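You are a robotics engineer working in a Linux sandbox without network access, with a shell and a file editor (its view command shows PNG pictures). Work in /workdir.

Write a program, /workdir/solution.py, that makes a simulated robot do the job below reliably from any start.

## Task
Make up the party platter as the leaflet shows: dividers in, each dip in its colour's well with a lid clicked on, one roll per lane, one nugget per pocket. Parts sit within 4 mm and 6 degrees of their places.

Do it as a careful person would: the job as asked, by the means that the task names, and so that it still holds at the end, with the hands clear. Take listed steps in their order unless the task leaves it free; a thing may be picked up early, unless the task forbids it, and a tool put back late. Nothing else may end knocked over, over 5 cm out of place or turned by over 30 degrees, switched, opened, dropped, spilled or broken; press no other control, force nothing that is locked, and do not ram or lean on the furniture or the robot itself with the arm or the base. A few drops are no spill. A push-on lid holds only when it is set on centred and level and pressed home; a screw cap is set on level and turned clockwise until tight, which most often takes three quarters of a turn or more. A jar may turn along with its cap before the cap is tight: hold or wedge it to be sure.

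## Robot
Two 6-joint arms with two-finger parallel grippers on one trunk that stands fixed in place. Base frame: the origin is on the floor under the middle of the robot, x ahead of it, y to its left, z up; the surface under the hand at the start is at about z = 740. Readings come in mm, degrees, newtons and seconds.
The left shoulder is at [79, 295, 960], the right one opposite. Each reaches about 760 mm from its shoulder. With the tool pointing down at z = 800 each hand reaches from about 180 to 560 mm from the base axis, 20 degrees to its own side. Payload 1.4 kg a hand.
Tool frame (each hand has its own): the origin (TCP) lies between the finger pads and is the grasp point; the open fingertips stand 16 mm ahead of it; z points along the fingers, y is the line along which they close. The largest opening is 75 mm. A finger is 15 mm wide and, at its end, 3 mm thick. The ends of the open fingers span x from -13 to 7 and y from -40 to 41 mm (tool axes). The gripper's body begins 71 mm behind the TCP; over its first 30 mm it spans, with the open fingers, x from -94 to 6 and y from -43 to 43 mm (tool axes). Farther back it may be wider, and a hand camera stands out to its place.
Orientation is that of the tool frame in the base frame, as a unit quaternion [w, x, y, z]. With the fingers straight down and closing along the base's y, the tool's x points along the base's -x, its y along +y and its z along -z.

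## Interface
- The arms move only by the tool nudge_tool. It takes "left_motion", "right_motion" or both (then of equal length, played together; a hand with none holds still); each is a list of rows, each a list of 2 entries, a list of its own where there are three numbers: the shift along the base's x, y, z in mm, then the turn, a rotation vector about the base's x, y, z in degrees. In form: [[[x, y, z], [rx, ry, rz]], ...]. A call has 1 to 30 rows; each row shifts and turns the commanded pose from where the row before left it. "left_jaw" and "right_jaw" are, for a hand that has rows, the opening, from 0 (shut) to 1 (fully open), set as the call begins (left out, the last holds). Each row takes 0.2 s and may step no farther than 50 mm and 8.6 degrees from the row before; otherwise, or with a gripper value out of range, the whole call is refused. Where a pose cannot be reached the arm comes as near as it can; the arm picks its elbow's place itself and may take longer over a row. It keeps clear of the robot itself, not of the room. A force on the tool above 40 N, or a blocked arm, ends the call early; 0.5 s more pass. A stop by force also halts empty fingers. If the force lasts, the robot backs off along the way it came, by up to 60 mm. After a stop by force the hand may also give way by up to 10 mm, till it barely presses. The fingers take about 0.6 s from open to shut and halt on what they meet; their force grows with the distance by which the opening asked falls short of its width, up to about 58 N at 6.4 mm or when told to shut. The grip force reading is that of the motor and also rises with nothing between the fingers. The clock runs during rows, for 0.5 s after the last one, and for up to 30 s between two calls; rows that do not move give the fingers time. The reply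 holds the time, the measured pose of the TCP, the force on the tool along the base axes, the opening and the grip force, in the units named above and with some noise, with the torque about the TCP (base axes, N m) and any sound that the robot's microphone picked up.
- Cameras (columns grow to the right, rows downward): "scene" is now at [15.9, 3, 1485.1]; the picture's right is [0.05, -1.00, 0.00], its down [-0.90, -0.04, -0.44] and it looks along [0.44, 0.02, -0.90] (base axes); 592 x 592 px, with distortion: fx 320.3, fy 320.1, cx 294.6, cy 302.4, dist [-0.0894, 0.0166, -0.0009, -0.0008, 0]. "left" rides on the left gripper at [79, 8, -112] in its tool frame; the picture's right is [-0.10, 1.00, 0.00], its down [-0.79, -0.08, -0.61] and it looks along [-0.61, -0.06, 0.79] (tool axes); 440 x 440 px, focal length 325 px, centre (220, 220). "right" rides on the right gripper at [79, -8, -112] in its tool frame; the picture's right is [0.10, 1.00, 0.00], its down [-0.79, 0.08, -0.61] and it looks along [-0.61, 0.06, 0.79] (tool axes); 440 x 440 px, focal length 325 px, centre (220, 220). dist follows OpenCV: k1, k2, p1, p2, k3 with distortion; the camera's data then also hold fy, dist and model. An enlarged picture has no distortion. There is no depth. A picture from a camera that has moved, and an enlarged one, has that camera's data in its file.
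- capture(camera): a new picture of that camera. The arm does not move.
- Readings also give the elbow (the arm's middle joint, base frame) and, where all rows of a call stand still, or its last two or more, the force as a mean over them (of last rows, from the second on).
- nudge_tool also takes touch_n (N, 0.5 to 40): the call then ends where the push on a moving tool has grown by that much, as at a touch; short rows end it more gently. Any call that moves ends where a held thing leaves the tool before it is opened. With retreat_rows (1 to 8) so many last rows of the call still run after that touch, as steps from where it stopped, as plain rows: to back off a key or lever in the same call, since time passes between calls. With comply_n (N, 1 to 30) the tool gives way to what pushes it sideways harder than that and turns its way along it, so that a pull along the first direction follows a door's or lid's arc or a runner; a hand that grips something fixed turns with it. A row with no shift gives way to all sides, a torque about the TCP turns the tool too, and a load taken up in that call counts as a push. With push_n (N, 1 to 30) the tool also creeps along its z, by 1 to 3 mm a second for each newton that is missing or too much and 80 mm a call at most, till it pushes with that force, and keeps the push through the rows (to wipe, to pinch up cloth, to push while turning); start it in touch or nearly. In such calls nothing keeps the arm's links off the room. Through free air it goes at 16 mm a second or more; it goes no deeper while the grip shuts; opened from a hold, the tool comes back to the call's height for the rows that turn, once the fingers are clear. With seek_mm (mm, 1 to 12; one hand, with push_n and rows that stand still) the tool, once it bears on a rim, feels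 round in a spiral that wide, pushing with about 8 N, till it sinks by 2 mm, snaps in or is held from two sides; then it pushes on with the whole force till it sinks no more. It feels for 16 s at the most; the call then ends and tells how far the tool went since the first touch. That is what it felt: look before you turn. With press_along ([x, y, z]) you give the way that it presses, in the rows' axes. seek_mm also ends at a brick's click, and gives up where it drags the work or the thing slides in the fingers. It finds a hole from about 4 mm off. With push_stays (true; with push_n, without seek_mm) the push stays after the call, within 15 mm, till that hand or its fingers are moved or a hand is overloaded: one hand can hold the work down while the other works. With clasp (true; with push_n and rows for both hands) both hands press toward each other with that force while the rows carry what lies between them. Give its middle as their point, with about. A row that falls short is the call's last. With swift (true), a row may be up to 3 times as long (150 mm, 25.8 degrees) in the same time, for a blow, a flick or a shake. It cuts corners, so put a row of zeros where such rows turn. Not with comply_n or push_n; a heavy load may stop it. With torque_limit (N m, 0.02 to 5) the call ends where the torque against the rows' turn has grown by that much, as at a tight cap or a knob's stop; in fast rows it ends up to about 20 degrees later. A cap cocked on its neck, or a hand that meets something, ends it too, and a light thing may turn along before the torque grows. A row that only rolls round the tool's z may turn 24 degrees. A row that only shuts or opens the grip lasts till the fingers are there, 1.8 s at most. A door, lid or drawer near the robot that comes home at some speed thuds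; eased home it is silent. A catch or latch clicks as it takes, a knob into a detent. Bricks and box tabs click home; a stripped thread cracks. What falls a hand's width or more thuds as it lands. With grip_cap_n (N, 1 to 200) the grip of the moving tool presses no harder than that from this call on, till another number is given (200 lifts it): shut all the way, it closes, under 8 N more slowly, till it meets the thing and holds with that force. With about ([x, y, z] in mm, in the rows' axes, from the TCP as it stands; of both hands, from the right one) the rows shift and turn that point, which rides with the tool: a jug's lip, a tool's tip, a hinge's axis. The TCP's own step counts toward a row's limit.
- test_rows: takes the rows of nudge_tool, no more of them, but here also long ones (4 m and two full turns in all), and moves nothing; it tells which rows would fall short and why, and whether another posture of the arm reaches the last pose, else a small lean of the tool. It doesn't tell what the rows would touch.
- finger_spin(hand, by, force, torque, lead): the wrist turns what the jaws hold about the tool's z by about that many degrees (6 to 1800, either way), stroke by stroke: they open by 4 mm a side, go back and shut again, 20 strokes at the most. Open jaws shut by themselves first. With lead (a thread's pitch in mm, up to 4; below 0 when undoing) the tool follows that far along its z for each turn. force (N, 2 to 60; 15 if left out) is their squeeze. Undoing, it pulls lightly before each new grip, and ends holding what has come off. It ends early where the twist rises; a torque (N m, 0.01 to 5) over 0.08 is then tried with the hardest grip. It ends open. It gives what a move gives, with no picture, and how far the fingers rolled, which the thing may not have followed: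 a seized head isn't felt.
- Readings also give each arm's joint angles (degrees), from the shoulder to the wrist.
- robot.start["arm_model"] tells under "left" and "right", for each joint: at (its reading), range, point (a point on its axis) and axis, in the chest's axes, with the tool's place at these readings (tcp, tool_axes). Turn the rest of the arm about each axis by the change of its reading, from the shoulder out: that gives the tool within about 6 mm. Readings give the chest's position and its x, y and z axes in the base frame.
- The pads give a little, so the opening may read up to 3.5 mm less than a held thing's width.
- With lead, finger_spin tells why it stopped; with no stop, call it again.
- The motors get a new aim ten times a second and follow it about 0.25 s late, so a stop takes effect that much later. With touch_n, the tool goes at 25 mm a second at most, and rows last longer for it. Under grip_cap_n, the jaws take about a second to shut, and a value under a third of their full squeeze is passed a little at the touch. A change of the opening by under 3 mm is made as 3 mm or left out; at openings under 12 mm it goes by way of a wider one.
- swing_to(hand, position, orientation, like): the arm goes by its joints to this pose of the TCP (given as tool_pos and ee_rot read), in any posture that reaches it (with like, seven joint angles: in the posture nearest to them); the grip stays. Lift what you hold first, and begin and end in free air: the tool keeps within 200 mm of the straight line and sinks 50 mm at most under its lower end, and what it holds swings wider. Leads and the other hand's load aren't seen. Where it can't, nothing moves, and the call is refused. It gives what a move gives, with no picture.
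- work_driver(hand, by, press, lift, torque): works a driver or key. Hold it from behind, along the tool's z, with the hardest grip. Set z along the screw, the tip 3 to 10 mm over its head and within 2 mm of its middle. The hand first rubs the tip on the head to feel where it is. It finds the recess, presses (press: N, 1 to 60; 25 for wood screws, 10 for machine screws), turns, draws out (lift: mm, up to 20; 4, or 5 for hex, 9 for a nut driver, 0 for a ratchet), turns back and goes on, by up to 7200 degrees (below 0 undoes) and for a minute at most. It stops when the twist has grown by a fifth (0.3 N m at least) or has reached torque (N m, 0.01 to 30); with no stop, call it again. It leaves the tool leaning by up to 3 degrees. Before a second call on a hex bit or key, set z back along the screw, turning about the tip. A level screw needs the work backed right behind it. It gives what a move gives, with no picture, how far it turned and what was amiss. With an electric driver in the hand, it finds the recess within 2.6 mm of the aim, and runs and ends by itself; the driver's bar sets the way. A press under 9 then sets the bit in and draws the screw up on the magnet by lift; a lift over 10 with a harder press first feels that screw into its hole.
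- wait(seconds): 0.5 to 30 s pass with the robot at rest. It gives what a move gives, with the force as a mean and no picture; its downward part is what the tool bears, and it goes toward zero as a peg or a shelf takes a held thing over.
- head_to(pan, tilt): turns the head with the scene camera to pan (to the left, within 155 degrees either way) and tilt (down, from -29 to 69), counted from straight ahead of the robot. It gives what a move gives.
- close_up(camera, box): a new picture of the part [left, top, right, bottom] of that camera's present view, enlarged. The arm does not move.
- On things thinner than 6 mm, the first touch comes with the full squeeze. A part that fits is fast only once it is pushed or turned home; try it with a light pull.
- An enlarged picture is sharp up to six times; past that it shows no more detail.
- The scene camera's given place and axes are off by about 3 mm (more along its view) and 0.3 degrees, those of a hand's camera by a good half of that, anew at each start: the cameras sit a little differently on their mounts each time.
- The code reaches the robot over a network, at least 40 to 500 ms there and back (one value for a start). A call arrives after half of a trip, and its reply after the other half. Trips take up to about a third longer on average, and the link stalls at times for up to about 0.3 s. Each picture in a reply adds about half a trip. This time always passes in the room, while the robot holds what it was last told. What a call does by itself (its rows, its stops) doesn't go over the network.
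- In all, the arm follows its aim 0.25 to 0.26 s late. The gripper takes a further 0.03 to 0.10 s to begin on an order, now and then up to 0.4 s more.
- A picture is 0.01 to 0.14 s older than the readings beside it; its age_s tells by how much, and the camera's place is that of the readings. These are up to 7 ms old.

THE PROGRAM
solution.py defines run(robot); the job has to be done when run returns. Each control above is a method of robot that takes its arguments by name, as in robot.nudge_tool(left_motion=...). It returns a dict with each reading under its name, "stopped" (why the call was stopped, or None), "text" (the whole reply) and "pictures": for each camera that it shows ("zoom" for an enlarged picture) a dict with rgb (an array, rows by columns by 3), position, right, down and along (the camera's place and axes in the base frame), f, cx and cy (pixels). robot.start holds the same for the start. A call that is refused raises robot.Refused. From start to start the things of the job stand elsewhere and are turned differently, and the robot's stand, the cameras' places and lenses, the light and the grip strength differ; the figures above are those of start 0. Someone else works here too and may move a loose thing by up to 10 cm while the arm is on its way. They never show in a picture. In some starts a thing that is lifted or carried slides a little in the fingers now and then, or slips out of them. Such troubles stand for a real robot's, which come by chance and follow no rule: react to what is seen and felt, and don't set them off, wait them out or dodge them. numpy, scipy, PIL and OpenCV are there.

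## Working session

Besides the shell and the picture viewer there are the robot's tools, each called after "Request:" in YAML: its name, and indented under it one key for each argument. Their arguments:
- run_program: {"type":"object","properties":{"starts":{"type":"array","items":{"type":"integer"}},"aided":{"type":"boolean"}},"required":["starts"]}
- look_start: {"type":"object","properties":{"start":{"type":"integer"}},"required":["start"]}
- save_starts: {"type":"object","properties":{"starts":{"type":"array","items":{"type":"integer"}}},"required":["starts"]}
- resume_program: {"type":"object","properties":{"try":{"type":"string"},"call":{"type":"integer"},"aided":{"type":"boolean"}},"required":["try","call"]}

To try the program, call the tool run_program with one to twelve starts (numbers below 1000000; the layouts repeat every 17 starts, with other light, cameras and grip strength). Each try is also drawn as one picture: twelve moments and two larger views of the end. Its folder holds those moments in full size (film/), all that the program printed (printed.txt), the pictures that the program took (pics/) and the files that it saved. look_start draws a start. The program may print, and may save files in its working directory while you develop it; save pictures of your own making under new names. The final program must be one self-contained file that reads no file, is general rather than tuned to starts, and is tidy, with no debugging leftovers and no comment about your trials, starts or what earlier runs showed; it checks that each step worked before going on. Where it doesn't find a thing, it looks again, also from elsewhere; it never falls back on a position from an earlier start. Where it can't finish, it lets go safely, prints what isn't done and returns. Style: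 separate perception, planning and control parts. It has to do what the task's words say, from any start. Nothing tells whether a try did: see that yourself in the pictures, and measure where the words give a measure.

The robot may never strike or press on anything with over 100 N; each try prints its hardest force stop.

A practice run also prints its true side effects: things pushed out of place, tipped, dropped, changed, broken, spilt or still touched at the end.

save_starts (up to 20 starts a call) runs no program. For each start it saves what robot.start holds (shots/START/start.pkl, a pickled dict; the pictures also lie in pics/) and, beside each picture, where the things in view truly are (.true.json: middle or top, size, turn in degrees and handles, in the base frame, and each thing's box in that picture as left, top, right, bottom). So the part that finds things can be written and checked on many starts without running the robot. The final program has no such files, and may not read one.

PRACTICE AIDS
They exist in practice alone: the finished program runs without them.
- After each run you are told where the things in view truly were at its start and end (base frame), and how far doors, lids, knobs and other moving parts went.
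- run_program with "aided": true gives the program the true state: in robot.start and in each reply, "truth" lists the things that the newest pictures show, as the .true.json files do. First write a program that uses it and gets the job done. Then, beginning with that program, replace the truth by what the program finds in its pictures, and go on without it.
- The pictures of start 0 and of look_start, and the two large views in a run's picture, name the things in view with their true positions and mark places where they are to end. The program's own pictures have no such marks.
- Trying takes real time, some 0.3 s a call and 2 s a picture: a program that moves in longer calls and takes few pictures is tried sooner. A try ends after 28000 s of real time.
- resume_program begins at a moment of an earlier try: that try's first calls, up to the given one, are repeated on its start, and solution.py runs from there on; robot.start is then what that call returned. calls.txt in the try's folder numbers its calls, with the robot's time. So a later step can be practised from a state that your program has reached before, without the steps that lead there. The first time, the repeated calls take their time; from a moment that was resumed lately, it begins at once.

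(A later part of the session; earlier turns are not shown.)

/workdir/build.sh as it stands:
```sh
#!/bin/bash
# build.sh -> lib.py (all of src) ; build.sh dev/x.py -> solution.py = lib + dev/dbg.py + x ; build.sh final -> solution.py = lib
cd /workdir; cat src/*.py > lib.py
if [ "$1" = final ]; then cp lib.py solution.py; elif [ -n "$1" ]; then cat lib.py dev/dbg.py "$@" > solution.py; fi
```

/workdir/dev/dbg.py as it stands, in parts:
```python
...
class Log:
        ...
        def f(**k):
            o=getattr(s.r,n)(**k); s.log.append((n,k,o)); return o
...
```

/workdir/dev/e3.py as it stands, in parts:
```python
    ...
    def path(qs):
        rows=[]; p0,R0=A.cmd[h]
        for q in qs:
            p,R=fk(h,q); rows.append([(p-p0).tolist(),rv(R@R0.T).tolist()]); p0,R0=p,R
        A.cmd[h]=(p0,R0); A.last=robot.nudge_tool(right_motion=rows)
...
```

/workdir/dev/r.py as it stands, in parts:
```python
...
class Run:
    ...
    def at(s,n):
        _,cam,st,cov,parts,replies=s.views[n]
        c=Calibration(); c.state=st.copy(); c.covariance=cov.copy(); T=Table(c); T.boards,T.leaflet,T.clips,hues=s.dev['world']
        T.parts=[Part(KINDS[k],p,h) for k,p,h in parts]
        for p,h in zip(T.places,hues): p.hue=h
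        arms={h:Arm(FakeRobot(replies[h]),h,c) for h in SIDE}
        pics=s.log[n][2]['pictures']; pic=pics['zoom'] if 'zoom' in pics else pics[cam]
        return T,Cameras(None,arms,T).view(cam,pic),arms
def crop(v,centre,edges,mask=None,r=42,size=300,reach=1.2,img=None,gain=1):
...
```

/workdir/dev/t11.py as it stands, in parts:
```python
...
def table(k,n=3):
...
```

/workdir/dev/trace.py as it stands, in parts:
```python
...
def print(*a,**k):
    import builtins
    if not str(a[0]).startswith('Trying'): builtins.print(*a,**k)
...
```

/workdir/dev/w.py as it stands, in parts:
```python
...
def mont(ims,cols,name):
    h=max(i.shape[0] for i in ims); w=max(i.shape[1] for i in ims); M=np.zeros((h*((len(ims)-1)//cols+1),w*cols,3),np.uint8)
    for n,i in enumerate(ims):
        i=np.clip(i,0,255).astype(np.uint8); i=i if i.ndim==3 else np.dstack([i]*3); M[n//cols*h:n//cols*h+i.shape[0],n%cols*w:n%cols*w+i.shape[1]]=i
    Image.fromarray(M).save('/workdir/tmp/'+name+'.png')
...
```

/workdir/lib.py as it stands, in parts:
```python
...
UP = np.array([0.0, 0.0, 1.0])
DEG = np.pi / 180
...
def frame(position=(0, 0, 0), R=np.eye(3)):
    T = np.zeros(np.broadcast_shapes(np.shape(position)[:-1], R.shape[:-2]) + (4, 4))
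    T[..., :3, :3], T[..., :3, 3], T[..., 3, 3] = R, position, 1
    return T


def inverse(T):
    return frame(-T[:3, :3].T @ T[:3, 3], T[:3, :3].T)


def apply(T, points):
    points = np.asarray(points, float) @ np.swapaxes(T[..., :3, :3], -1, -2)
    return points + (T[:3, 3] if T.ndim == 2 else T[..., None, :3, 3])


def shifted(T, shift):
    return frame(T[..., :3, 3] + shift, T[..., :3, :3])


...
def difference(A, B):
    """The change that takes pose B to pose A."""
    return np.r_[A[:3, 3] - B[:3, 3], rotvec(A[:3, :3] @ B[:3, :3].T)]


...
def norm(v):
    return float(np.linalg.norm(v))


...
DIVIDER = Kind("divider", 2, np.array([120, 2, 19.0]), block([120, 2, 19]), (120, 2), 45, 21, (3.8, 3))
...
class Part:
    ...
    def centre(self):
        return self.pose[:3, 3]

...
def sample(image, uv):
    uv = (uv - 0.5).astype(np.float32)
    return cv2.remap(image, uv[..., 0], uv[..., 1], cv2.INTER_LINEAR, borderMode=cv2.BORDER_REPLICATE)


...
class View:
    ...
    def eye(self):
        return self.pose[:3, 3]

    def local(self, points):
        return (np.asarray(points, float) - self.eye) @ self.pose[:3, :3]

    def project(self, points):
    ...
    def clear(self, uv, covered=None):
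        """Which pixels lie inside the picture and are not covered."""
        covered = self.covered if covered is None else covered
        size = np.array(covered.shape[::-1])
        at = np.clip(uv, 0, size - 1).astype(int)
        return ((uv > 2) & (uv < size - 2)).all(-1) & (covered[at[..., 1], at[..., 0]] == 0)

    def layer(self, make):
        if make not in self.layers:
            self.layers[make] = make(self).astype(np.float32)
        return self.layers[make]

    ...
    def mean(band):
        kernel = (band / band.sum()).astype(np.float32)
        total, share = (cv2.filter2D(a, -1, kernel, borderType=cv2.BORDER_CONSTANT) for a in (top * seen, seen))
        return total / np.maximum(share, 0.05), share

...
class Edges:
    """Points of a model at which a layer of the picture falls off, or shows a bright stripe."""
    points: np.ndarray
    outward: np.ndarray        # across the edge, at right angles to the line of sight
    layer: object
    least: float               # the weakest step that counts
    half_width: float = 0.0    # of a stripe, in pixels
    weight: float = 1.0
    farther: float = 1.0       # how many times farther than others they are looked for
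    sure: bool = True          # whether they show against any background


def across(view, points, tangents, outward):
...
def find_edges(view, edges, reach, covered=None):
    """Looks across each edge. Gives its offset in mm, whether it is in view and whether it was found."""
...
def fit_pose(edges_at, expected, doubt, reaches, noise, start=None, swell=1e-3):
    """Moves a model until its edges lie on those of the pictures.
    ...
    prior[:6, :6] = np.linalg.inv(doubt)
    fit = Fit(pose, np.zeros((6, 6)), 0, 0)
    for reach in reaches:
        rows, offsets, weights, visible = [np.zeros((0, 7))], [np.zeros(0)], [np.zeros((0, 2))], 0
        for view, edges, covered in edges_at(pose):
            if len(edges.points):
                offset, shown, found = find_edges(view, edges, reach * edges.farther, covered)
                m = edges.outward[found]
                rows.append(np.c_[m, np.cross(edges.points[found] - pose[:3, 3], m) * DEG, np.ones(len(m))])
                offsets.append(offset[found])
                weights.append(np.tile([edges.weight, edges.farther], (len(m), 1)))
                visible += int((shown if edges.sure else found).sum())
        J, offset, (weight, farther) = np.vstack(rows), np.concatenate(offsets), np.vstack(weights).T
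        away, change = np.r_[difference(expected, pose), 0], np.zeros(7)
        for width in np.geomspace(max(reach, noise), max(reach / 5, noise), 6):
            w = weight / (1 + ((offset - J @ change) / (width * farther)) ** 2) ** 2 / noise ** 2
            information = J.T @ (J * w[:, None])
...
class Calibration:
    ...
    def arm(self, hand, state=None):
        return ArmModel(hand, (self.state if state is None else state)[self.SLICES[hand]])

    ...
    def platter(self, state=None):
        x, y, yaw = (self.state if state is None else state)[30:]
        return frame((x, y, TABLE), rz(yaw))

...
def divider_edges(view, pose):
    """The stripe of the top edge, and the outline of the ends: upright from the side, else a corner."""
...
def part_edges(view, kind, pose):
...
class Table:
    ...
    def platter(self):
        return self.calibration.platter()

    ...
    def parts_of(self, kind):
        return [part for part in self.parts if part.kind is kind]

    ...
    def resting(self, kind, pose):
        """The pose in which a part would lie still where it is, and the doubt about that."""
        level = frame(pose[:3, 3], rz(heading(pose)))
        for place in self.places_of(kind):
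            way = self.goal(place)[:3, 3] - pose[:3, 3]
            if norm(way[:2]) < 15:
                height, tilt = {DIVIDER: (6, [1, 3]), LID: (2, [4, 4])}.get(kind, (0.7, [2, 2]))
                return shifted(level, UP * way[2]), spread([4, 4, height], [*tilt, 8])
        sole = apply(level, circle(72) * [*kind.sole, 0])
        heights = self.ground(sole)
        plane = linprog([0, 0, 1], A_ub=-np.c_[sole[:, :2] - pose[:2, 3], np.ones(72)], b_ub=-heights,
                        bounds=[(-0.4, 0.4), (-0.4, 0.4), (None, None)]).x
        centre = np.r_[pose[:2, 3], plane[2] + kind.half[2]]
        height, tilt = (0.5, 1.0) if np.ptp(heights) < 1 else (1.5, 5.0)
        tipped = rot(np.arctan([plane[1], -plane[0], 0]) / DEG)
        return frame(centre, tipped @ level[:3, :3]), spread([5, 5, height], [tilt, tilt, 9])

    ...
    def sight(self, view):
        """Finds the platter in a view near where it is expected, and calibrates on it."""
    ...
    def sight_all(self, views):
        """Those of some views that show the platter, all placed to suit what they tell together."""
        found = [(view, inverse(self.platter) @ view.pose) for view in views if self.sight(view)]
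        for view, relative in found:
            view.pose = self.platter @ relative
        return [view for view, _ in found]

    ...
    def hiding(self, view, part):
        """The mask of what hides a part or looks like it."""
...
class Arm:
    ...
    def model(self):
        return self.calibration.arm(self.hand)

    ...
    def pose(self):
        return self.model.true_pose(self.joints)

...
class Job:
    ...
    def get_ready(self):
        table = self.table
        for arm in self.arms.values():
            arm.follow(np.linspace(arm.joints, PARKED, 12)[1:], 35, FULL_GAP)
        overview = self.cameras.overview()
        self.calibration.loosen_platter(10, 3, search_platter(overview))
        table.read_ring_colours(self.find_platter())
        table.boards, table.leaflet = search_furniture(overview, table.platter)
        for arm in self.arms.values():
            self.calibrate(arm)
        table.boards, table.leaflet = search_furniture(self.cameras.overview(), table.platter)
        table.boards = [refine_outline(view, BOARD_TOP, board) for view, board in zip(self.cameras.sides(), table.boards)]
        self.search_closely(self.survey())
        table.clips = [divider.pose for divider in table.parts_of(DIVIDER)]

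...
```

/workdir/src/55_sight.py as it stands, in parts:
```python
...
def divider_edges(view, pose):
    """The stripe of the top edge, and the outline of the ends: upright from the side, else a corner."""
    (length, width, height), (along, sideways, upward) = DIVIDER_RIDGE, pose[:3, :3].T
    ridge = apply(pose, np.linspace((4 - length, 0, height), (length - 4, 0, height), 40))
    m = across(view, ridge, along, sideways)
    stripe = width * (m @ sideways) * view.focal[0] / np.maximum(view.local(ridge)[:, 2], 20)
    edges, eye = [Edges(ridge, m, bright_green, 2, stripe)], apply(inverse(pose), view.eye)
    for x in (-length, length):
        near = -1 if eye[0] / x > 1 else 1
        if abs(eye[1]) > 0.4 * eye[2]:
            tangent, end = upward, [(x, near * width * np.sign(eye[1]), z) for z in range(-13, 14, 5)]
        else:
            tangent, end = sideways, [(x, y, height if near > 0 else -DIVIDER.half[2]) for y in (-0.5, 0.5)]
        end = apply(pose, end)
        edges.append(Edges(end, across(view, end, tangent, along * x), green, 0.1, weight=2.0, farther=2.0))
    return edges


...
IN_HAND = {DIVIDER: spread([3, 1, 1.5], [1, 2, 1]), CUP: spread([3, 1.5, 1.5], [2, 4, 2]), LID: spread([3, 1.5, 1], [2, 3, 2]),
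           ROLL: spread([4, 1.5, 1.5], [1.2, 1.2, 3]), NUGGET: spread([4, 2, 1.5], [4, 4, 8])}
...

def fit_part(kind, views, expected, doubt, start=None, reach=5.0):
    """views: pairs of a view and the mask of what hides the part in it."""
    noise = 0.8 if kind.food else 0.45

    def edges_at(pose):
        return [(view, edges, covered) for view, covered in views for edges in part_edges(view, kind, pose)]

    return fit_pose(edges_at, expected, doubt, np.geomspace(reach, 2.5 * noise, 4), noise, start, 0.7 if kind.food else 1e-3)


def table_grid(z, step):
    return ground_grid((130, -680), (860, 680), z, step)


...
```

```bash
cd /workdir; for r in 0 1 2 5 6 9 11; do echo "== $r"; awk '/MOVE/{p=($0~/divider/)} p' runs/025_start$r/out.txt | grep "MOVE\|held\|JAM\|put" | sed 's/platter ([0-9, ]*)//; s/t[0-9]* MOVE//; s/yaw.*//' | cut -c1-110 | head -22; done
```

```text
== 0
#34  r divider(344,-393)->(349,25) c0.5 y0 t15 l0 a-2 g4/19/14
  held #53 [-0.7 -2.1  2.5  1.5  0.6  0.4] ('divider', 47, 52)  ERR [-0.5 -3.1 -0.4] 
  down #61 8 miss [ 3.0  0.3 17.7 -0.2 -1.0  0.1] JAM
  held #66 [-0.0  0.3  0.2  0.3 -1.2 -0.3] ('divider', 49, 55)  ERR [-0.4 -3.0 -0.6] 
  down #72 6 miss [-1.0 -0.2 21.4 -0.0 -0.1  0.2] JAM
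  held #77 [ 0.3  0.9 -0.7 -0.2 -0.1  0.0] ('divider', 46, 53)  ERR [-0.0 -2.4  0.0] 
  down #84 7 miss [ 1.4  1.4 22.2  0.3 -0.4  0.1] JAM
  held #89 [-1.4 -1.6  0.6 -0.1  0.0  0.6] ('divider', 45, 52)  ERR [ 0.5 -2.5 -0.1] 
  down #97 8 miss [ 2.8  0.8 18.8  0.1 -0.8  0.2] JAM
  held #102 [ 0.8  0.9  0.1  0.1 -0.7 -0.3] ('divider', 49, 54)  ERR [-0.0 -2.5 -0.1] 
  down #108 6 miss [-0.6 -0.0 21.8  0.3  0.1  0.2] JAM
  held #113 [ 0.4  0.9 -0.5 -0.1  0.3 -0.2] ('divider', 49, 54)  ERR [-0.1 -2.3 -0.4] 
  down #119 6 miss [ 0.3 -0.3 22.2  0.1 -0.0 -0.2] JAM
  held #123 [-0.5 -0.2  0.3 -0.1  0.0  0.1] ('divider', 12, 12)  ERR [-0.9 -1.2  0.0] 
  held #137 [-0.5 -0.8 -0.5  0.1 -0.1  0.1] ('divider', 48, 51)  ERR [-0.5 -2.4 -0.4] 
  down #143 6 miss [ 2.4  0.3 21.3  0.1 -0.7  0.1] JAM
  held #148 [ 1.1  1.0  0.3  0.1 -0.1 -0.2] ('divider', 49, 54)  ERR [ 0.3 -2.3 -0.2] 
  down #154 6 miss [ 2.4  0.1 20.9  0.0 -0.7  0.1] JAM
  held #159 [ 0.1 -0.1 -0.1 -0.0 -0.0  0.0] ('divider', 49, 54)  ERR [ 0.1 -2.2 -0.2] 
  put #175 (53, 59) [-1.0 -0.0 -0.0] [ 1.0  0.1] ERR [-2.2 -1.6 -0.0] 
#175  r divider(345,-440)->(349,-59) c4.5 y0 t0 l0 a-45 g4/14/14
  held #195 [-4.2 -1.8  1.4  0.9  0.3  0.8] ('divider', 42, 52)  ERR [-0.7 -2.2 -0.8] 
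== 1
#32  r divider(442,-394)->(408,28) c1.6 y0 t15 l0 a-47 g4/19/14
#34  r divider(440,-440)->(408,28) c2.5 y0 t15 l0 a-62 g4/19/14
#36  r divider(442,-391)->(408,28) c8.9 y0 t5 l0 a-15 g4/14/14
  held #53 [-2.3 -0.8  1.2  0.4  0.2  0.0] ('divider', 47, 56)  ERR [-0.4 -1.6  0.1] 
  put #68 (74, 75) [-0.4 -0.6  0.0] [ 0.7  0.1] ERR [ 0.0 -1.6  0.0] 
#761  l divider(409,28)->(408,28) c0.8 y0 t15 l0 a13 g4/14/14
== 2
#32  r divider(347,-344)->(352,75) c0.5 y0 t15 l0 a-2 g4/19/14
  held #49 [ 3.8 -1.2 -1.9  0.3  0.4  0.9] ('divider', 49, 52)  ERR [ 2.2 -1.7 -0.3] 
  down #55 6 miss [ 2.3  1.0 20.9  0.2 -0.8  0.2] JAM
  held #60 [ 1.5  0.9 -0.1  0.2 -0.3 -0.9] ('divider', 47, 49)  ERR [ 1.3 -1.9 -0.3] 
  put #74 (63, 66) [ 0.2 -0.1  0.4] [ 0.6  0.1] ERR [ 2.1 -2.3  0.4] 
#74  r divider(347,-387)->(350,-9) c0.5 y0 t15 l0 a-2 g4/19/14
  held #93 [ 4.3 -1.3 -1.8  1.0  0.2  0.3] ('divider', 40, 54)  ERR [ 0.5 -2.1 -0.6] 
  down #102 9 miss [ 2.5  0.9 21.0  0.2 -0.7  0.1] JAM
  held #107 [ 1.0  1.0  0.6  0.3 -0.3 -0.6] ('divider', 49, 56)  ERR [ 0.3 -1.4 -0.4] 
  put #122 (66, 66) [ 0.3  0.8  0.5] [ 1.1  0.1] ERR [ 1.4 -1.1  0.5] 
== 5
#38  r divider(347,-389)->(341,90) c0.5 y0 t15 l0 a-2 g4/19/14
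  held #57 [ 2.5 -1.1  0.2  1.4  0.5 -0.3] ('divider', 48, 51)  ERR [-0.5 -0.5  0.5] 
  down #63 6 miss [ 1.0 -0.5 22.3 -0.1 -0.4  0.2] JAM
  held #68 [ 1.1  0.9 -0.2 -0.2 -0.1 -0.2] ('divider', 45, 50)  ERR [-1.0 -1.3  0.7] 
  put #84 (57, 58) [ 0.5  0.0  0.3] [ 0.6  0.1] ERR [ 0.0 -0.7  0.3] 
#84  r divider(347,-343)->(341,5) c0.5 y0 t15 l0 a-2 g4/19/14
  held #103 [ 1.9 -0.9  0.3  1.3  0.6  0.1] ('divider', 47, 53)  ERR [-0.8 -1.3 -0.3] 
  put #117 (56, 57) [-0.4  0.7  0.5] [ 1.2  0.2] ERR [-1.9 -0.8  0.5] 
== 6
#35  r divider(339,-363)->(348,87) c0.5 y0 t15 l0 a-2 g4/19/14
  held #53 [ 2.1 -1.7 -0.2  1.3  0.5  0.4] ('divider', 47, 54)  ERR [-0.1 -1.6  0.3] 
  down #62 9 miss [-0.5 -0.6 22.1 -0.1 -0.1  0.0] JAM
  held #67 [ 0.2  0.4 -0.1 -0.1 -0.1 -0.2] ('divider', 48, 54)  ERR [ 0.1 -2.7  0.2] 
  down #73 6 miss [ 1.7 -0.4 21.9 -0.0 -0.5 -0.1] JAM
  held #78 [ 0.6  0.4 -0.4 -0.2 -0.1 -0.0] ('divider', 51, 54)  ERR [-0.1 -2.0  0.1] 
  down #87 9 miss [ 2.4  0.9 22.0  0.4 -0.5 -0.0] JAM
  held #92 [-0.5 -0.5  0.3  0.1 -0.0  0.1] ('divider', 49, 53)  ERR [-0.0 -2.3 -0.2] 
  put #109 (73, 80) [ 1.7 -0.6  0.1] [ 1.8  0.0] ERR [ 1.4 -1.5  0.1] 
#109  r divider(342,-407)->(344,2) c0.5 y0 t15 l0 a-2 g4/19/14
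  held #129 [ 2.0 -1.4 -0.7  1.2  0.5  0.3] ('divider', 51, 59)  ERR [ 0.2 -2.0  0.2] 
  down #135 6 miss [ 2.5 -0.3 21.0  0.0 -0.8 -0.0] JAM
  held #140 [ 0.3  0.5  0.1 -0.0  0.0 -0.0] ('divider', 49, 58)  ERR [-0.4 -1.9 -0.4] 
  down #146 6 miss [ 2.4  0.4 21.1  0.4 -0.6  0.1] JAM
  held #150 [-0.4 -0.5 -0.2  0.4 -0.1 -0.2] ('divider', 54, 59)  ERR [-0.2 -2.7 -0.0] 
  down #156 6 miss [ 1.8  0.1 21.4  0.2 -0.5  0.1] JAM
  held #161 [-0.1  0.1  0.3 -0.4  0.0  0.3] ('divider', 47, 57)  ERR [-0.9 -2.6  0.3] 
  down #167 6 miss [ 2.0  0.2 21.1  0.1 -0.6  0.0] JAM
  held #172 [ 0.5  0.5  0.0  0.2 -0.1  0.0] ('divider', 49, 58)  ERR [-0.0 -2.6 -0.6] 
  down #179 7 miss [ 1.1  0.7 21.9  0.3 -0.3 -0.0] JAM
  held #184 [ 0.5  0.3 -0.4 -0.1  0.1 -0.3] ('divider', 50, 58)  ERR [ 0.1 -2.5 -0.4] 
  down #190 6 miss [-0.3 -0.9 21.1 -0.1 -0.2  0.1] JAM
== 9
#32  r divider(396,-451)->(401,26) c0.2 y0 t10 l0 a-16 g4/19/14
  held #52 [ 4.2 -1.9 -2.1  1.8  0.3  0.4] ('divider', 49, 57)  ERR [ 0.9 -2.0 -0.2] 
  down #58 6 miss [ 1.7 -0.7 21.6 -0.2 -0.3  0.1] JAM
  held #63 [-0.0  0.4  0.1  0.2 -0.2 -0.3] ('divider', 47, 56)  ERR [ 0.9 -1.3  0.1] 
  down #70 7 miss [ 0.1 -0.3 23.2  0.5  0.1 -0.0] JAM
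  held #75 [ 0.5  0.5 -0.1 -0.1 -0.0 -0.0] ('divider', 49, 56)  ERR [ 0.7 -1.2 -0.4] 
  down #81 6 miss [ 1.8 -0.6 21.1  0.2 -0.6  0.1] JAM
  held #86 [-0.5 -0.7  0.4 -0.0 -0.1  0.1] ('divider', 47, 55)  ERR [ 1.0 -1.7 -0.7] 
  down #93 7 miss [ 0.2 -0.3 23.0  0.2  0.1  0.0] JAM
  held #98 [ 0.0 -0.1 -0.2  0.0  0.2  0.1] ('divider', 48, 54)  ERR [ 1.0 -1.2 -0.1] 
  down #104 6 miss [ 0.9 -0.6 21.9  0.1 -0.2  0.1] JAM
  held #109 [ 0.9  1.1 -0.1 -0.1 -0.1 -0.2] ('divider', 48, 54)  ERR [ 0.6 -2.0 -0.5] 
  down #115 6 miss [ 2.9  2.1 21.0  0.6 -0.9 -0.0] JAM
  held #118 [-0.5  0.1  0.2 -0.1  0.0 -0.0] ('divider', 9, 12)  ERR [-0.4  0.2  0.1] 
  held #132 [-0.7 -1.2 -0.1  0.2  0.0  0.3] ('divider', 48, 54)  ERR [ 0.6 -2.3 -0.7] 
  down #144 12 miss [ 2.7 -0.1 10.1 -0.2 -0.4  0.0] JAM
  held #150 [-1.4 -0.2 -0.5  0.6 -6.5 -0.1] ('divider', 47, 55)  ERR [ 0.2 -1.8 -0.5] 
  down #157 7 miss [-1.9 -1.5 22.5  0.2  0.6  0.0] JAM
  held #162 [ 1.6  1.2 -0.2 -0.2  0.0 -0.3] ('divider', 53, 62)  ERR [ 0.6 -1.8 -0.2] 
  down #172 10 miss [-1.0 -1.4 19.1 -0.2  0.3 -0.1] JAM
  held #177 [-1.1 -0.5 -0.0 -0.3 -0.5  0.2] ('divider', 54, 59)  ERR [ 0.6 -1.6 -0.3] 
  down #184 7 miss [ 1.0  0.1 21.2  0.0 -0.6  0.1] JAM
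== 11
#32  r divider(396,-404)->(385,34) c0.5 y0 t15 l0 a-2 g4/19/14
  held #50 [ 0.8 -2.2  1.0  1.6  0.5  0.2] ('divider', 46, 52)  ERR [ 2.4 -1.6  0.1] 
  down #59 9 miss [ 3.0  0.1 16.9  0.0 -0.9  0.1] JAM
  held #64 [ 0.0  0.6  0.0  0.7 -1.7 -0.8] ('divider', 49, 53)  ERR [ 1.8 -1.8 -0.5] 
  down #73 9 miss [-0.8 -1.1 21.5 -0.1  0.0  0.0] JAM
  held #78 [ 0.4  0.8 -0.2 -0.5 -0.1  0.0] ('divider', 50, 53)  ERR [ 1.9 -1.1  0.4] 
  down #84 6 miss [ 2.1  1.8 21.4  0.4 -0.7  0.1] JAM
  held #89 [-0.5 -0.8  0.3  0.2  0.0  0.2] ('divider', 51, 53)  ERR [ 1.5 -1.1  0.1] 
  down #97 8 miss [ 3.2 -0.2 16.8 -0.1 -1.0  0.1] JAM
  held #102 [ 0.1  0.4 -0.0  0.3 -1.3 -0.2] ('divider', 52, 56)  ERR [ 1.8 -1.6  0.2] 
  down #109 7 miss [-0.2  0.1 21.4  0.2 -0.1  0.2] JAM
  held #114 [ 0.1  0.4 -0.2 -0.3 -0.0 -0.1] ('divider', 52, 57)  ERR [ 1.4 -1.4  0.0] 
  down #120 6 miss [ 0.4 -0.2 22.1  0.1 -0.1 -0.1] JAM
  held #124 [ 0.1  0.5  0.4 -0.0  0.0 -0.0] ('divider', 11, 13)  ERR [ 0.2 -0.1 -0.1] 
  held #138 [-1.4 -1.9 -0.4  0.3 -0.2  0.4] ('divider', 51, 54)  ERR [ 1.2 -1.3  0.2] 
  down #144 6 miss [ 2.1 -0.2 21.6  0.1 -0.5  0.2] JAM
  held #149 [ 0.8  1.2  0.2 -0.0 -0.2 -0.4] ('divider', 49, 54)  ERR [ 1.3 -1.5 -0.2] 
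  down #159 10 miss [-1.2 -0.4 21.5  0.1 -0.0  0.3] JAM
  held #164 [ 0.0 -0.4  0.2 -0.2  0.1  0.1] ('divider', 51, 56)  ERR [ 1.4 -1.2 -0.1] 
  down #170 6 miss [ 0.9  0.3 21.5  0.1 -0.4  0.2] JAM
  held #175 [ 0.1  0.4 -0.4  0.2 -0.2 -0.2] ('divider', 48, 54)  ERR [ 0.9 -0.9 -0.4] 
  down #181 6 miss [ 0.7 -0.7 21.9 -0.1 -0.4  0.2] JAM
```

```bash
cd /workdir/dev; cat > x7.py <<'EOF'
from r import *
ims=[]
R=Run('025_startg'); n=max(k for k in R.views if k<=32); T,v,_=R.at(n); print(n)
ims.append(cv2.resize(v.rgb*(1-.4*v.covered[...,None]),(440,440)))
for name,ns in(('025_startg',(52,53)),('025_start6',(128,129,127))):
    R=Run(name)
    for n in ns:
        n=min(k for k in R.views if k>=n); T,v,_=R.at(n); T.sight(v); p=max(T.parts_of(DIVIDER),key=lambda p:p.centre[2])
        ims.append(crop(v,p.centre,part_edges(v,DIVIDER,p.pose),T.hiding(v,p),190,440,3)); cv2.putText(ims[-1],'%d %s'%(n,v.camera),(5,20),0,.6,(255,255,0),2)
mont(ims,3,'a')
EOF
python3 x7.py
```

```text
32
```

```bash
cd /workdir/dev; cat > d1.py <<'EOF'
from r import *
def load(name):
    R=Run(name); out=[]
    for blk in open(R.dir+'/out.txt').read().split('MOVE')[1:]:
        L=blk.split('\n')
        if ' divider(' not in L[0]: continue
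        H=[l for l in L if l.startswith('  held')]
        for l in H[:2]:
            n=int(l.split()[1][1:]); ns=[k for k in (n-2,n-1,n) if k in R.views]
            if len(ns)<3: continue
            T,own,arms=R.at(ns[0]); vs=[own]+[R.at(k)[1] for k in ns[1:]]; seen=T.sight_all(vs); part=max(T.parts_of(DIVIDER),key=lambda p:p.centre[2]); arm=arms[own.camera]
            tool=own.pose@inverse(arm.model.mount); part.pose=tool@inverse(arm.pose)@part.pose
            TT=[t for k in ns for t in R.log[k][2]['truth']]
            tr=min([t for t in TT if 'divider' in t['name']],key=lambda t:norm(np.array(t['centre'])-part.centre)); tp=[t for t in TT if t['name']=='party platter'][0]
            off=np.r_[T.platter[:2,3]-tp['centre'][:2],0]
            views=[own]+[v for v in seen if v is not own]
            for v in views: v.mask=T.hiding(v,part); v.layers={}
            out.append(dict(run=name,n=n,views=views,prior=part.pose,tool=tool,truth=tr,centre=tr['centre']+off,first=l is H[0],platter=T.platter))
    return out
if __name__=='__main__':
    S=[s for n in sys.argv[1:] for s in load(n)]; pickle.dump(S,open('/workdir/tmp/div.pkl','wb')); print(len(S))
EOF
mv ../runs/025_start11 ../runs/025_startb; python3 d1.py 023_start7 024_start{0,1,3,4} 025_start{0,1,2,5,6,9,b,g}; cat > d4.py <<'EOF'
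from r import *
S=pickle.load(open('/workdir/tmp/div.pkl','rb')); A=[]
for s in S:
    P=frame(s['centre'],s['prior'][:3,:3]); out=[]
    for v in s['views']:
        e=divider_edges(v,P); o,vis,f=find_edges(v,e[0],4,v.mask); m=e[0].outward[f].mean(0) if f.any() else np.zeros(3)
        out+=[np.median(o[f]) if f.sum()>2 else np.nan,m[1],m[2],f.sum()]
    if len(out)==12: A.append(out); print(s['run'][2:],s['n'],np.array(out),s['centre']-s['prior'][:3,3]) if s['first'] else 0
print(np.nanmedian(A,0))
EOF
python3 d4.py
```

```text
52
3_start7 48 [-0.3  1.0  0.1  9.0 -0.2  0.4 -0.9 12.0 -0.1  1.0  0.0  3.0] [-1.0 -0.1  2.2]
3_start7 85 [ 0.4  1.0  0.1 12.0  0.7  0.4 -0.9 10.0  nan  1.0 -0.1  2.0] [-1.6 -0.9  2.3]
4_start0 50 [ 0.1  1.0  0.1 13.0 -0.1  0.4 -0.9 11.0  nan  1.0  0.0  2.0] [ 5.9  0.2 -1.0]
4_start0 85 [ 0.4  1.0  0.1 11.0  0.4  0.4 -0.9 13.0 -0.0  1.0 -0.1  5.0] [ 4.8 -0.1 -0.6]
4_start1 46 [ 0.4  1.0  0.1 10.0  0.0  0.4 -0.9 14.0  nan  1.0  0.0  2.0] [ 4.4 -0.3 -0.8]
4_start1 82 [ 0.5  1.0  0.1 10.0  0.8  0.4 -0.9 14.0  nan  0.0  0.0  0.0] [ 3.6 -0.1 -3.1]
4_start3 50 [-0.2  1.0  0.1 10.0 -0.9  0.4 -0.9 13.0  nan  0.0  0.0  0.0] [ 4.8 -0.4 -2.2]
4_start3 83 [ 0.7  1.0  0.1 11.0 -0.4  0.4 -0.9 10.0  nan  0.0  0.0  0.0] [ 6.7 -1.2 -2.5]
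4_start4 50 [ 0.1  1.0  0.1 13.0 -0.5  0.4 -0.9 16.0  0.4  1.0  0.1  5.0] [ 2.8  0.4  0.3]
4_start4 84 [ 0.7  1.0  0.1  9.0  0.5  0.4 -0.9 15.0  0.8  1.0 -0.1  8.0] [ 3.5 -0.2  0.9]
5_start0 53 [-0.4  1.0  0.1 12.0 -0.4  0.5 -0.9 21.0 -0.3  1.0  0.0  3.0] [ 1.1  0.4 -1.1]
5_start0 195 [ 0.3  1.0  0.1 14.0  0.4  0.5 -0.9 20.0  nan  1.0 -0.1  1.0] [ 3.5 -0.2 -1.2]
5_start0 278 [ 0.5  1.0 -0.1 17.0  nan  0.0  0.0  0.0  nan  1.0 -0.1  1.0] [-3.8 -1.6 -8.6]
5_start1 53 [-0.3  1.0  0.1 11.0 -0.1  0.4 -0.9 23.0 -0.2  1.0  0.0  5.0] [ 1.9 -0.1 -0.4]
5_start2 49 [ 0.5  1.0  0.1 11.0  0.2  0.4 -0.9 24.0  nan  1.0  0.1  1.0] [-4.8 -0.7  1.6]
5_start2 93 [ 0.2  1.0  0.1  9.0  0.4  0.4 -0.9 20.0  nan  1.0 -0.0  1.0] [-4.8 -0.1  1.3]
5_start5 57 [ 1.1  1.0  0.1 10.0  0.0  0.4 -0.9 22.0  nan  1.0  0.1  1.0] [-2.5 -1.1 -0.7]
5_start5 103 [ 0.7  1.0  0.1 11.0  0.1  0.4 -0.9 24.0  nan  0.0  0.0  0.0] [-2.4 -0.7  0.2]
5_start6 53 [ 0.6  1.0  0.1 11.0 -0.3  0.4 -0.9 20.0  1.1  1.0  0.1  4.0] [-2.5 -0.4  0.1]
5_start6 129 [ 0.6  1.0  0.1 11.0 -0.2  0.5 -0.9 24.0  0.3  1.0  0.0  4.0] [-3.2 -0.3 -0.2]
5_start9 52 [-0.3  1.0  0.1  9.0 -0.5  0.4 -0.9 24.0 -0.1  1.0  0.0  5.0] [-4.2  0.0  1.5]
5_start9 372 [ 0.6  1.0  0.1  9.0 -0.3  0.4 -0.9 16.0  0.5  1.0  0.0  9.0] [-3.8 -0.7  1.4]
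5_start9 537 [ 0.3  1.0  0.1 12.0  0.7  0.4 -0.9 18.0  0.3  1.0 -0.1 14.0] [-1.3 -0.3  1.4]
5_startb 50 [ 0.3  1.0  0.1 10.0 -0.5  0.4 -0.9 21.0  nan  1.0  0.0  2.0] [-1.1 -0.6 -0.9]
5_startb 297 [-0.2  1.0  0.1 16.0 -0.4  0.4 -0.9 17.0  nan  0.0  0.0  0.0] [ 0.5 -0.2 -1.0]
5_startg 53 [ 1.1  1.0  0.1  7.0  0.2  0.5 -0.9 24.0  nan  0.0  0.0  0.0] [42.9  0.8 -2.9]
5_startg 347 [ 0.3  1.0  0.1  9.0  0.3  0.5 -0.9 22.0  nan  1.0  0.1  2.0] [-2.0 -0.5 -0.2]
5_startg 397 [ 0.6  1.0  0.1 12.0  0.3  0.4 -0.9 23.0  0.4  1.0 -0.1  5.0] [43.2  1.1 -0.5]
5_startg 692 [ 0.4  1.0  0.1 11.0  0.2  0.4 -0.9 23.0  nan  1.0 -0.1  2.0] [42.5  1.1 -0.5]
5_startg 972 [ 0.1  1.0  0.1 19.0  0.1  0.4 -0.9 23.0  nan  1.0 -0.1  2.0] [ 41.6   1.7   0.2]
5_startg 1264 [ 0.1  1.0  0.1 15.0 -0.6  0.4 -0.9  7.0  nan  1.0 -0.1  2.0] [ 42.2   1.2   7.3]
[ 0.2  1.0  0.1 10.0 -0.1  0.4 -0.9 20.0 -0.1  1.0  0.0  2.0]
```

View /workdir/tmp/a.png

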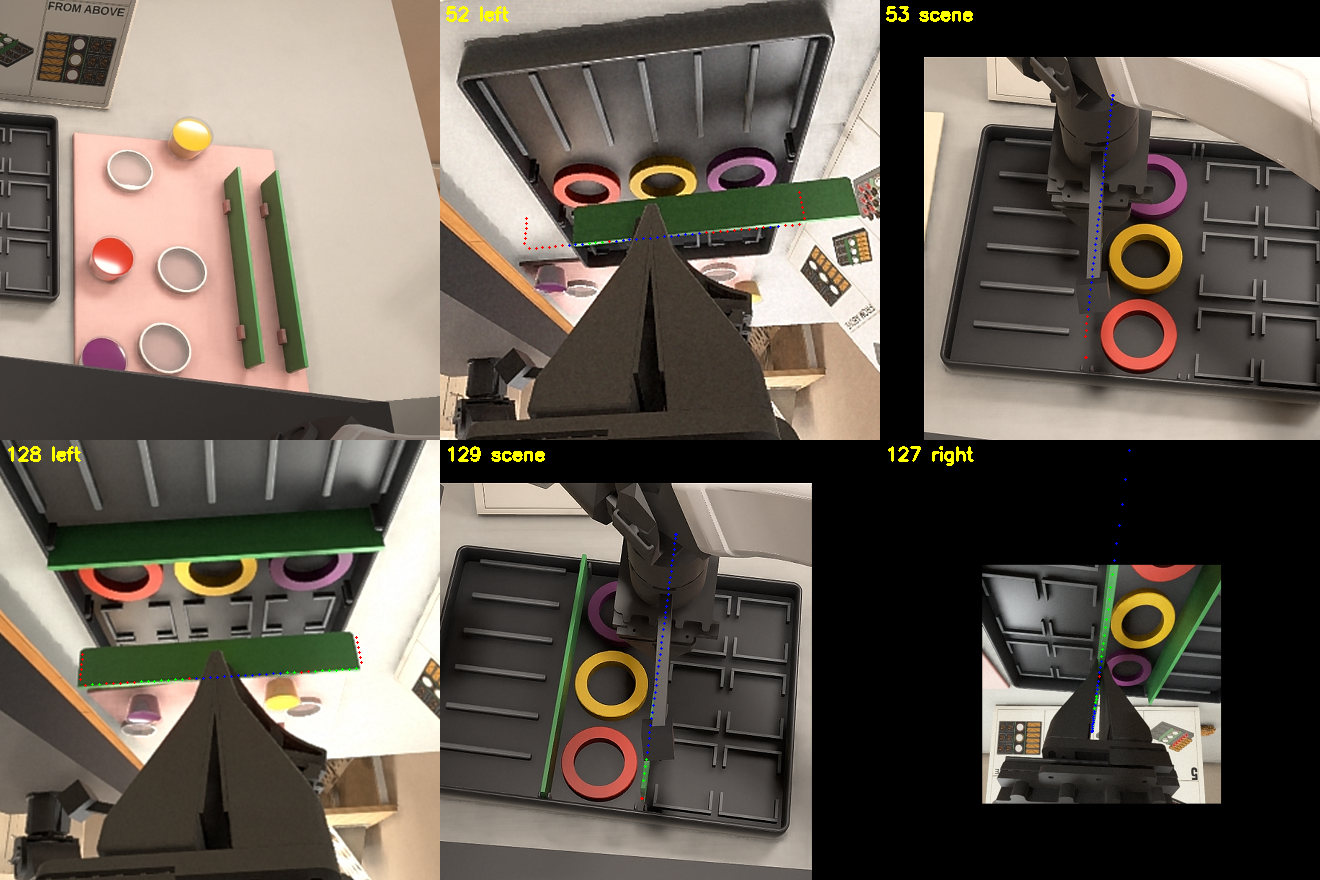

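```bash
cd /workdir; cat > dev/d5.py <<'EOF'
from r import *
S=pickle.load(open('/workdir/tmp/div.pkl','rb')); A=[]
for s in S:
    if not s['first'] or s['n']>400: continue
    ax=np.kron(np.eye(2),s['tool'][:3,:3]); masks=[(v,v.mask) for v in s['views']]
    f=fit_part(DIVIDER,masks,s['prior'],ax@IN_HAND[DIVIDER]@ax.T,s['prior'],7)
    e=np.r_[f.pose[:3,3]-s['centre'],difference(f.pose,s['prior'])[3:]]; A.append(e)
    if len(sys.argv)>1: print(s['run'][2:],s['n'],e,f.matched,f.visible)
print('median',np.median(A,0),'mad',1.5*np.median(abs(A-np.median(A,0)),0))
EOF
(cd dev; python3 d5.py)
cat > /tmp/e1.py <<'EOF'
import sys; sys.path[:0]=['dev']; from ed import *
sub('40','''np.cross(edges.points[found] - pose[:3, 3], m) * DEG, np.ones(len(m))])''','''np.cross(edges.points[found] - pose[:3, 3], m) * DEG, np.full(len(m), edges.swells)])''')
sub('40','''    sure: bool = True          # whether they show against any background
''','''    sure: bool = True          # whether they show against any background
    swells: bool = True        # whether they move out when the outline seems wider
''')
sub('55','Edges(ridge, m, bright_green, 2, stripe)]','Edges(ridge, m, bright_green, 2, stripe, swells=False)]')
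sub('55','for z in range(-13, 14, 5)]','for z in (-4.5, -1.5, 1.5, 4.5)]')
s=open('src/55_sight.py').read()
a=s.index('def fit_part('); b=s.index('def table_grid')
s=s[:a]+'''def divider_slide(views, pose):
    """How far along its length a divider seems to lie from a pose that is right in all else."""
    along, slides = np.arange(-220, 221, 4), np.arange(-100, 101, 4)
    points, votes = apply(pose, np.outer(along, [1, 0, 0]) + UP * 8), np.zeros(len(along))
    for view, covered in views:
        uv = view.project(points)
        votes += (sample(view.layer(green), uv[None])[0] - 0.5) * (view.clear(uv, covered) & (view.local(points)[:, 2] > 20))
    return slides[np.argmax((abs(along - slides[:, None]) <= DIVIDER.half[0]) @ votes - abs(slides) / 40)]


def fit_part(kind, views, expected, doubt, start=None, reach=5.0):
    """views: pairs of a view and the mask of what hides the part in it."""
    noise, swell = (0.8, 0.7) if kind.food else (0.45, 2.0 if kind is DIVIDER else 1e-3)
    reaches = np.geomspace(reach, 2.5 * noise, 4)

    def edges_at(pose):
        return [(view, edges, covered) for view, covered in views for edges in part_edges(view, kind, pose)]

    fit = fit_pose(edges_at, expected, doubt, reaches, noise, start, swell)
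    if kind is DIVIDER and abs(slide := divider_slide(views, fit.pose)) > 6:
        start = shifted(fit.pose, slide * fit.pose[:3, 0])
        along = start[:3, 0] * ((start - expected)[:3, 3] @ start[:3, 0])
        slid = fit_pose(edges_at, shifted(expected, along), doubt, reaches, noise, start, swell)
        return max(fit, slid, key=lambda fit: fit.share)
    return fit


'''+s[b:]
open('src/55_sight.py','w').write(s)
sub('60','''        height, tilt = (0.5, 1.0) if np.ptp(heights) < 1 else (1.5, 5.0)
''','''        height, tilt = (0.5, 25 / kind.half[0]) if np.ptp(heights) < 1 else (1.5, 5.0)
''')
sub('90','table.clips = [divider.pose for divider','table.clips = [table.resting(DIVIDER, divider.pose)[0] for divider')
EOF
python3 /tmp/e1.py; ./build.sh; cd dev; python3 d5.py v
```

```text
median [-0.0 -0.3  0.1 -0.4  0.3 -0.2] mad [ 0.6  1.0  0.6  0.8  0.2  0.5]
3_start7 48 [ 0.3 -0.4 -0.1  0.2 -0.2 -0.2] 29 33
3_start7 85 [ 1.3  0.4 -0.6  0.1  0.1 -0.1] 24 34
4_start0 50 [-2.5  0.1  0.2 -0.1  0.0  0.1] 30 34
4_start0 85 [-1.9  0.4 -0.7 -0.1  0.4  0.2] 36 44
4_start1 46 [-2.1  0.7  0.4 -0.1  0.3  0.2] 34 35
4_start1 82 [-1.9  0.4  0.4 -0.1  1.4 -0.0] 23 32
4_start3 50 [-2.2 -0.3  1.0  0.2  0.3 -0.1] 26 30
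4_start3 83 [-8.2  0.8  0.3  0.1  0.5 -0.1] 19 32
4_start4 50 [-0.9  0.3  0.7 -0.2 -0.1  0.1] 38 39
4_start4 84 [ 7.8  1.0 -0.3 -0.1  0.1  0.0] 33 38
5_start0 53 [-0.6 -0.5  0.2 -0.3  0.0 -0.0] 44 45
5_start0 195 [-0.9  0.4 -0.0 -0.3  0.0  0.2] 42 53
5_start0 278 [-0.5  1.4  7.2  0.2 -0.8  0.3] 25 46
5_start1 53 [ 0.2 -0.2  0.1 -0.3  0.1  0.2] 47 53
5_start2 49 [ 0.7  0.1 -0.3  0.5  0.4 -0.7] 45 48
5_start2 93 [-0.1  0.1 -0.4 -0.0  0.1 -0.1] 38 47
5_start5 57 [-0.2  0.9  0.6 -0.3  0.3 -0.0] 44 47
5_start5 103 [ 0.0  0.6 -0.0 -0.3  0.3  0.1] 42 48
5_start6 53 [ 0.3  0.1  0.5 -0.3  0.3 -0.3] 44 50
5_start6 129 [ 0.5  0.7  0.8 -0.1  0.1  0.2] 52 60
5_start9 52 [-1.0 -0.6  0.4 -0.6 -0.2 -0.0] 47 52
5_start9 372 [-0.3  0.4  0.5 -0.6 -0.2  0.1] 44 49
5_startb 50 [-0.1  0.3  0.8 -0.3 -0.1  0.3] 43 44
5_startb 297 [-0.5  0.0  0.9 -0.4  0.0  0.5] 41 54
5_startg 53 [-0.4  1.3  0.8 -0.3  0.5  0.2] 45 49
5_startg 347 [-0.3  0.2  0.2 -0.4  0.5  0.0] 43 47
5_startg 397 [-0.8  0.7  0.2  0.3  0.3  0.1] 49 60
median [-0.4  0.4  0.3 -0.1  0.1  0.1] mad [ 0.8  0.5  0.6  0.2  0.3  0.2]
```

```bash
cd /workdir; ls runs/025_start6 runs/025_start6/film | head -40; awk '/MOVE/{p=($0!~/divider/)} p' runs/025_startg/out.txt > /tmp/g.txt; grep -v "^  seen\|^  shut\|^  push 12\|^  held\|^  down.*] $\|look\|tips up" /tmp/g.txt | sed 's/ERR.*//' | cut -c1-140 | awk '/MOVE/{printf "\n%s",$0; next} /^  put/{printf " => %s %s", $(NF-1), $NF; next} /push.*snap/{printf " snap"; next} {printf "\n%s",$0}' | head -70
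```

```text
runs/025_start6:
calls.txt
dev.pkl
film
film.png
log.pkl
out.txt
pics
printed.txt
solution.py

runs/025_start6/film:
00_0s.png
01_48s.png
02_99s.png
03_164s.png
04_263s.png
05_404s.png
06_682s.png
07_840s.png
08_1042s.png
09_1282s.png
10_1578s.png
11_1907s.png

#1290 t2316 MOVE r dip(192,-191)->(453,33) c0.9 y-15 t-15 l0 a0 g50/66/60
  down #1312 6 miss [ 0.9  9.1 14.5  1.8 -0.6 -0.0] JAM
  down #1322 6 miss [ 0.5  2.1 13.3  0.5 -0.0  0.1] JAM
  down #1334 9 miss [  0.9   5.6  14.9   1.4   0.1   0.2] JAM => 0.7 0.5]
#1348 t2449 MOVE r dip(493,-303)->(375,31) c0.0 y-60 t0 l0 a0 g50/66/60 => 0.8 2.5]
#1372 t2497 MOVE r dip(314,-202)->(298,27) c0.0 y60 t0 l0 a0 g50/66/60 => 1.1 0.9]
#1398 t2550 MOVE r lid(315,-289)->(453,33) c0.8 y-75 t-10 l0 a0 g56/72/66 => 0.4 0.5] snap
#1438 t2611 MOVE r lid(444,-230)->(375,30) c0.9 y30 t5 l0 a0 g56/72/66 => 1.0 0.6] snap
#1477 t2700 MOVE r lid(218,-265)->(297,28) c0.1 y45 t-5 l0 a0 g57/72/66
  gone #1503 [('divider', array([377.4, -12.9, 765.4]))] => 1.7 0.7] snap
#1519 t2818 MOVE l roll(355,426)->(470,140) c1.0 y180 t0 l0 a0 g28/43/33 => 2.1 1.9]
#1544 t2869 MOVE l roll(470,435)->(431,139) c1.0 y180 t0 l0 a0 g28/43/33 => 1.5 3.5]
#1568 t2915 MOVE l roll(302,420)->(392,138) c1.0 y180 t0 l0 a0 g28/43/33 => 1.6 3.3]
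#1592 t2960 MOVE l roll(417,429)->(352,137) c1.0 y180 t0 l0 a0 g28/43/33 => 1.7 2.7]
#1618 t3010 MOVE l roll(243,419)->(313,136) c1.1 y180 t0 l0 a0 g28/43/33 => 2.1 3.1]
#1642 t3055 MOVE l nugget(416,338)->(459,-99) c5.1 y0 t36 l0 a0 g35/51/45 => 2.6 3.8]
#1667 t3126 MOVE l nugget(505,341)->(381,-103) c2.9 y180 t20 l0 a0 g35/51/45 => 2.1 0.9]
#1694 t2790 MOVE r nugget(461,-101)->(459,-100) c2.3 y0 t10 l0 a0 g35/45/45
#1698 t3195 MOVE l nugget(246,278)->(302,-106) c1.7 y0 t10 l0 a0 g35/51/45 => 1.7 1.5]
#1727 t3265 MOVE l nugget(309,288)->(456,-42) c4.4 y15 t-20 l0 a0 g37/52/42
  down #1753 11 miss [ 3.1 -2.4 13.2 -0.2 -1.0  0.1] JAM
#1758 SETBACK the left arm was stopped: out of reach (68, 72)
  gone #1767 [('divider', array([377.7, -12.0, 765.4]))]
#1767 survey [1, 3, 3, 5, 6]
#1772 SETBACK the left arm was stopped: out of reach (2, 34)
#1781 survey [1, 3, 3, 5, 6]
#1786 SETBACK the left arm was stopped: out of reach (2, 34)
#1795 survey [1, 3, 3, 5, 6] => 354.8 83.7]
#1807 t3458 MOVE l nugget(368,298)->(456,-43) c3.7 y0 t20 l0 a0 g35/51/45
  down #1834 11 miss [ 4.8 -3.6 11.9 -1.1 -1.3 -0.1] JAM
  down #1847 9 miss [-0.4 -0.4 13.0  0.0  0.0  0.0] JAM
#1847 SETBACK the left arm does not reach (65, 69)
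#1857 survey [1, 3, 3, 5, 6]
#1860 SETBACK the left arm does not reach (2, 36)
#1867 survey [1, 3, 3, 5, 6]
#1867 SETBACK the left arm does not reach (2, 36)
#1872 survey [1, 3, 3, 5, 6] => 362.1 82.0]
#1886 t3637 MOVE l nugget(365,306)->(457,-43) c4.0 y0 t20 l0 a0 g35/51/45
  down #1911 11 miss [ 5.0 -4.1 12.2 -0.7 -0.9 -0.1] JAM
  down #1921 6 miss [-0.4 -0.2 15.1 -0.0 -0.2 -0.2] JAM
  down #1930 6 miss [ 0.5 -0.7 14.4 -0.1 -0.1  0.0] JAM
#1930 SETBACK the left arm does not reach (64, 68)
#1939 survey [1, 3, 3, 5, 6]
#1939 SETBACK the left arm does not reach (2, 34)
#1944 survey [1, 3, 3, 5, 6]
  down #1958 11 miss [ 0.2 -1.0 14.4 -0.3 -0.3 -0.1] JAM
#1958 SETBACK the left arm does not reach (2, 34)
#1968 survey [1, 3, 3, 5, 6] => 368.6 84.2]
#1980 t3847 MOVE l nugget(367,313)->(457,-43) c4.2 y-15 t20 l0 a0 g36/52/46
  down #2006 11 miss [ 3.1 -2.4 13.2 -0.5 -0.7 -0.1] JAM
  down #2016 6 miss [ 0.5  0.2 17.9 -0.2 -0.1 -0.0] JAM
  down #2031 11 miss [ 2.9 -2.0 18.4 -0.8 -0.1  0.1] JAM
  down #2048 11 miss [ 1.7 -1.3 17.4 -0.7  0.4 -0.0] JAM
  down #2064 11 miss [ 3.6 -3.3 17.7 -0.9 -0.4 -0.2] JAM
  down #2080 11 miss [ 4.0 -3.8 18.2 -1.1 -0.3 -0.1] JAM
#2084 SETBACK the nugget does not go in (62, 69)
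#2091 survey [1, 3, 3, 5, 6]
  down #2105 11 miss [ 3.2 -2.8 18.2 -1.1 -0.5 -0.2] JAM
  down #2121 11 miss [ 1.7 -2.3 17.6 -1.1 -0.1 -0.2] JAM
  down #2137 11 miss [ 1.1 -1.0 17.0 -0.7  0.2 -0.2] JAM
  down #2148 6 miss [-0.1  1.8 17.2 -0.2  0.4  0.1] JAM
  down #2158 6 miss [ 0.8  0.8 17.9 -0.4 -0.0 -0.1] JAM
  down #2168 6 miss [ 0.4  2.2 17.2 -0.1  0.2  0.1] JAM
#2171 SETBACK the nugget does not go in (2, 36)
#2178 survey [1, 3, 3, 5, 6]
  down #2192 11 miss [ 2.2 -2.3 16.9 -0.7 -0.2  0.0] JAM
  down #2207 11 miss [ 0.9 -1.2 17.0 -0.9  0.3 -0.1] JAM
  down #2223 11 miss [ 0.5 -0.1 16.7 -0.4  0.3 -0.0] JAM
  down #2238 11 miss [ 1.2 -1.0 16.6 -0.7  0.3 -0.1] JAM
```

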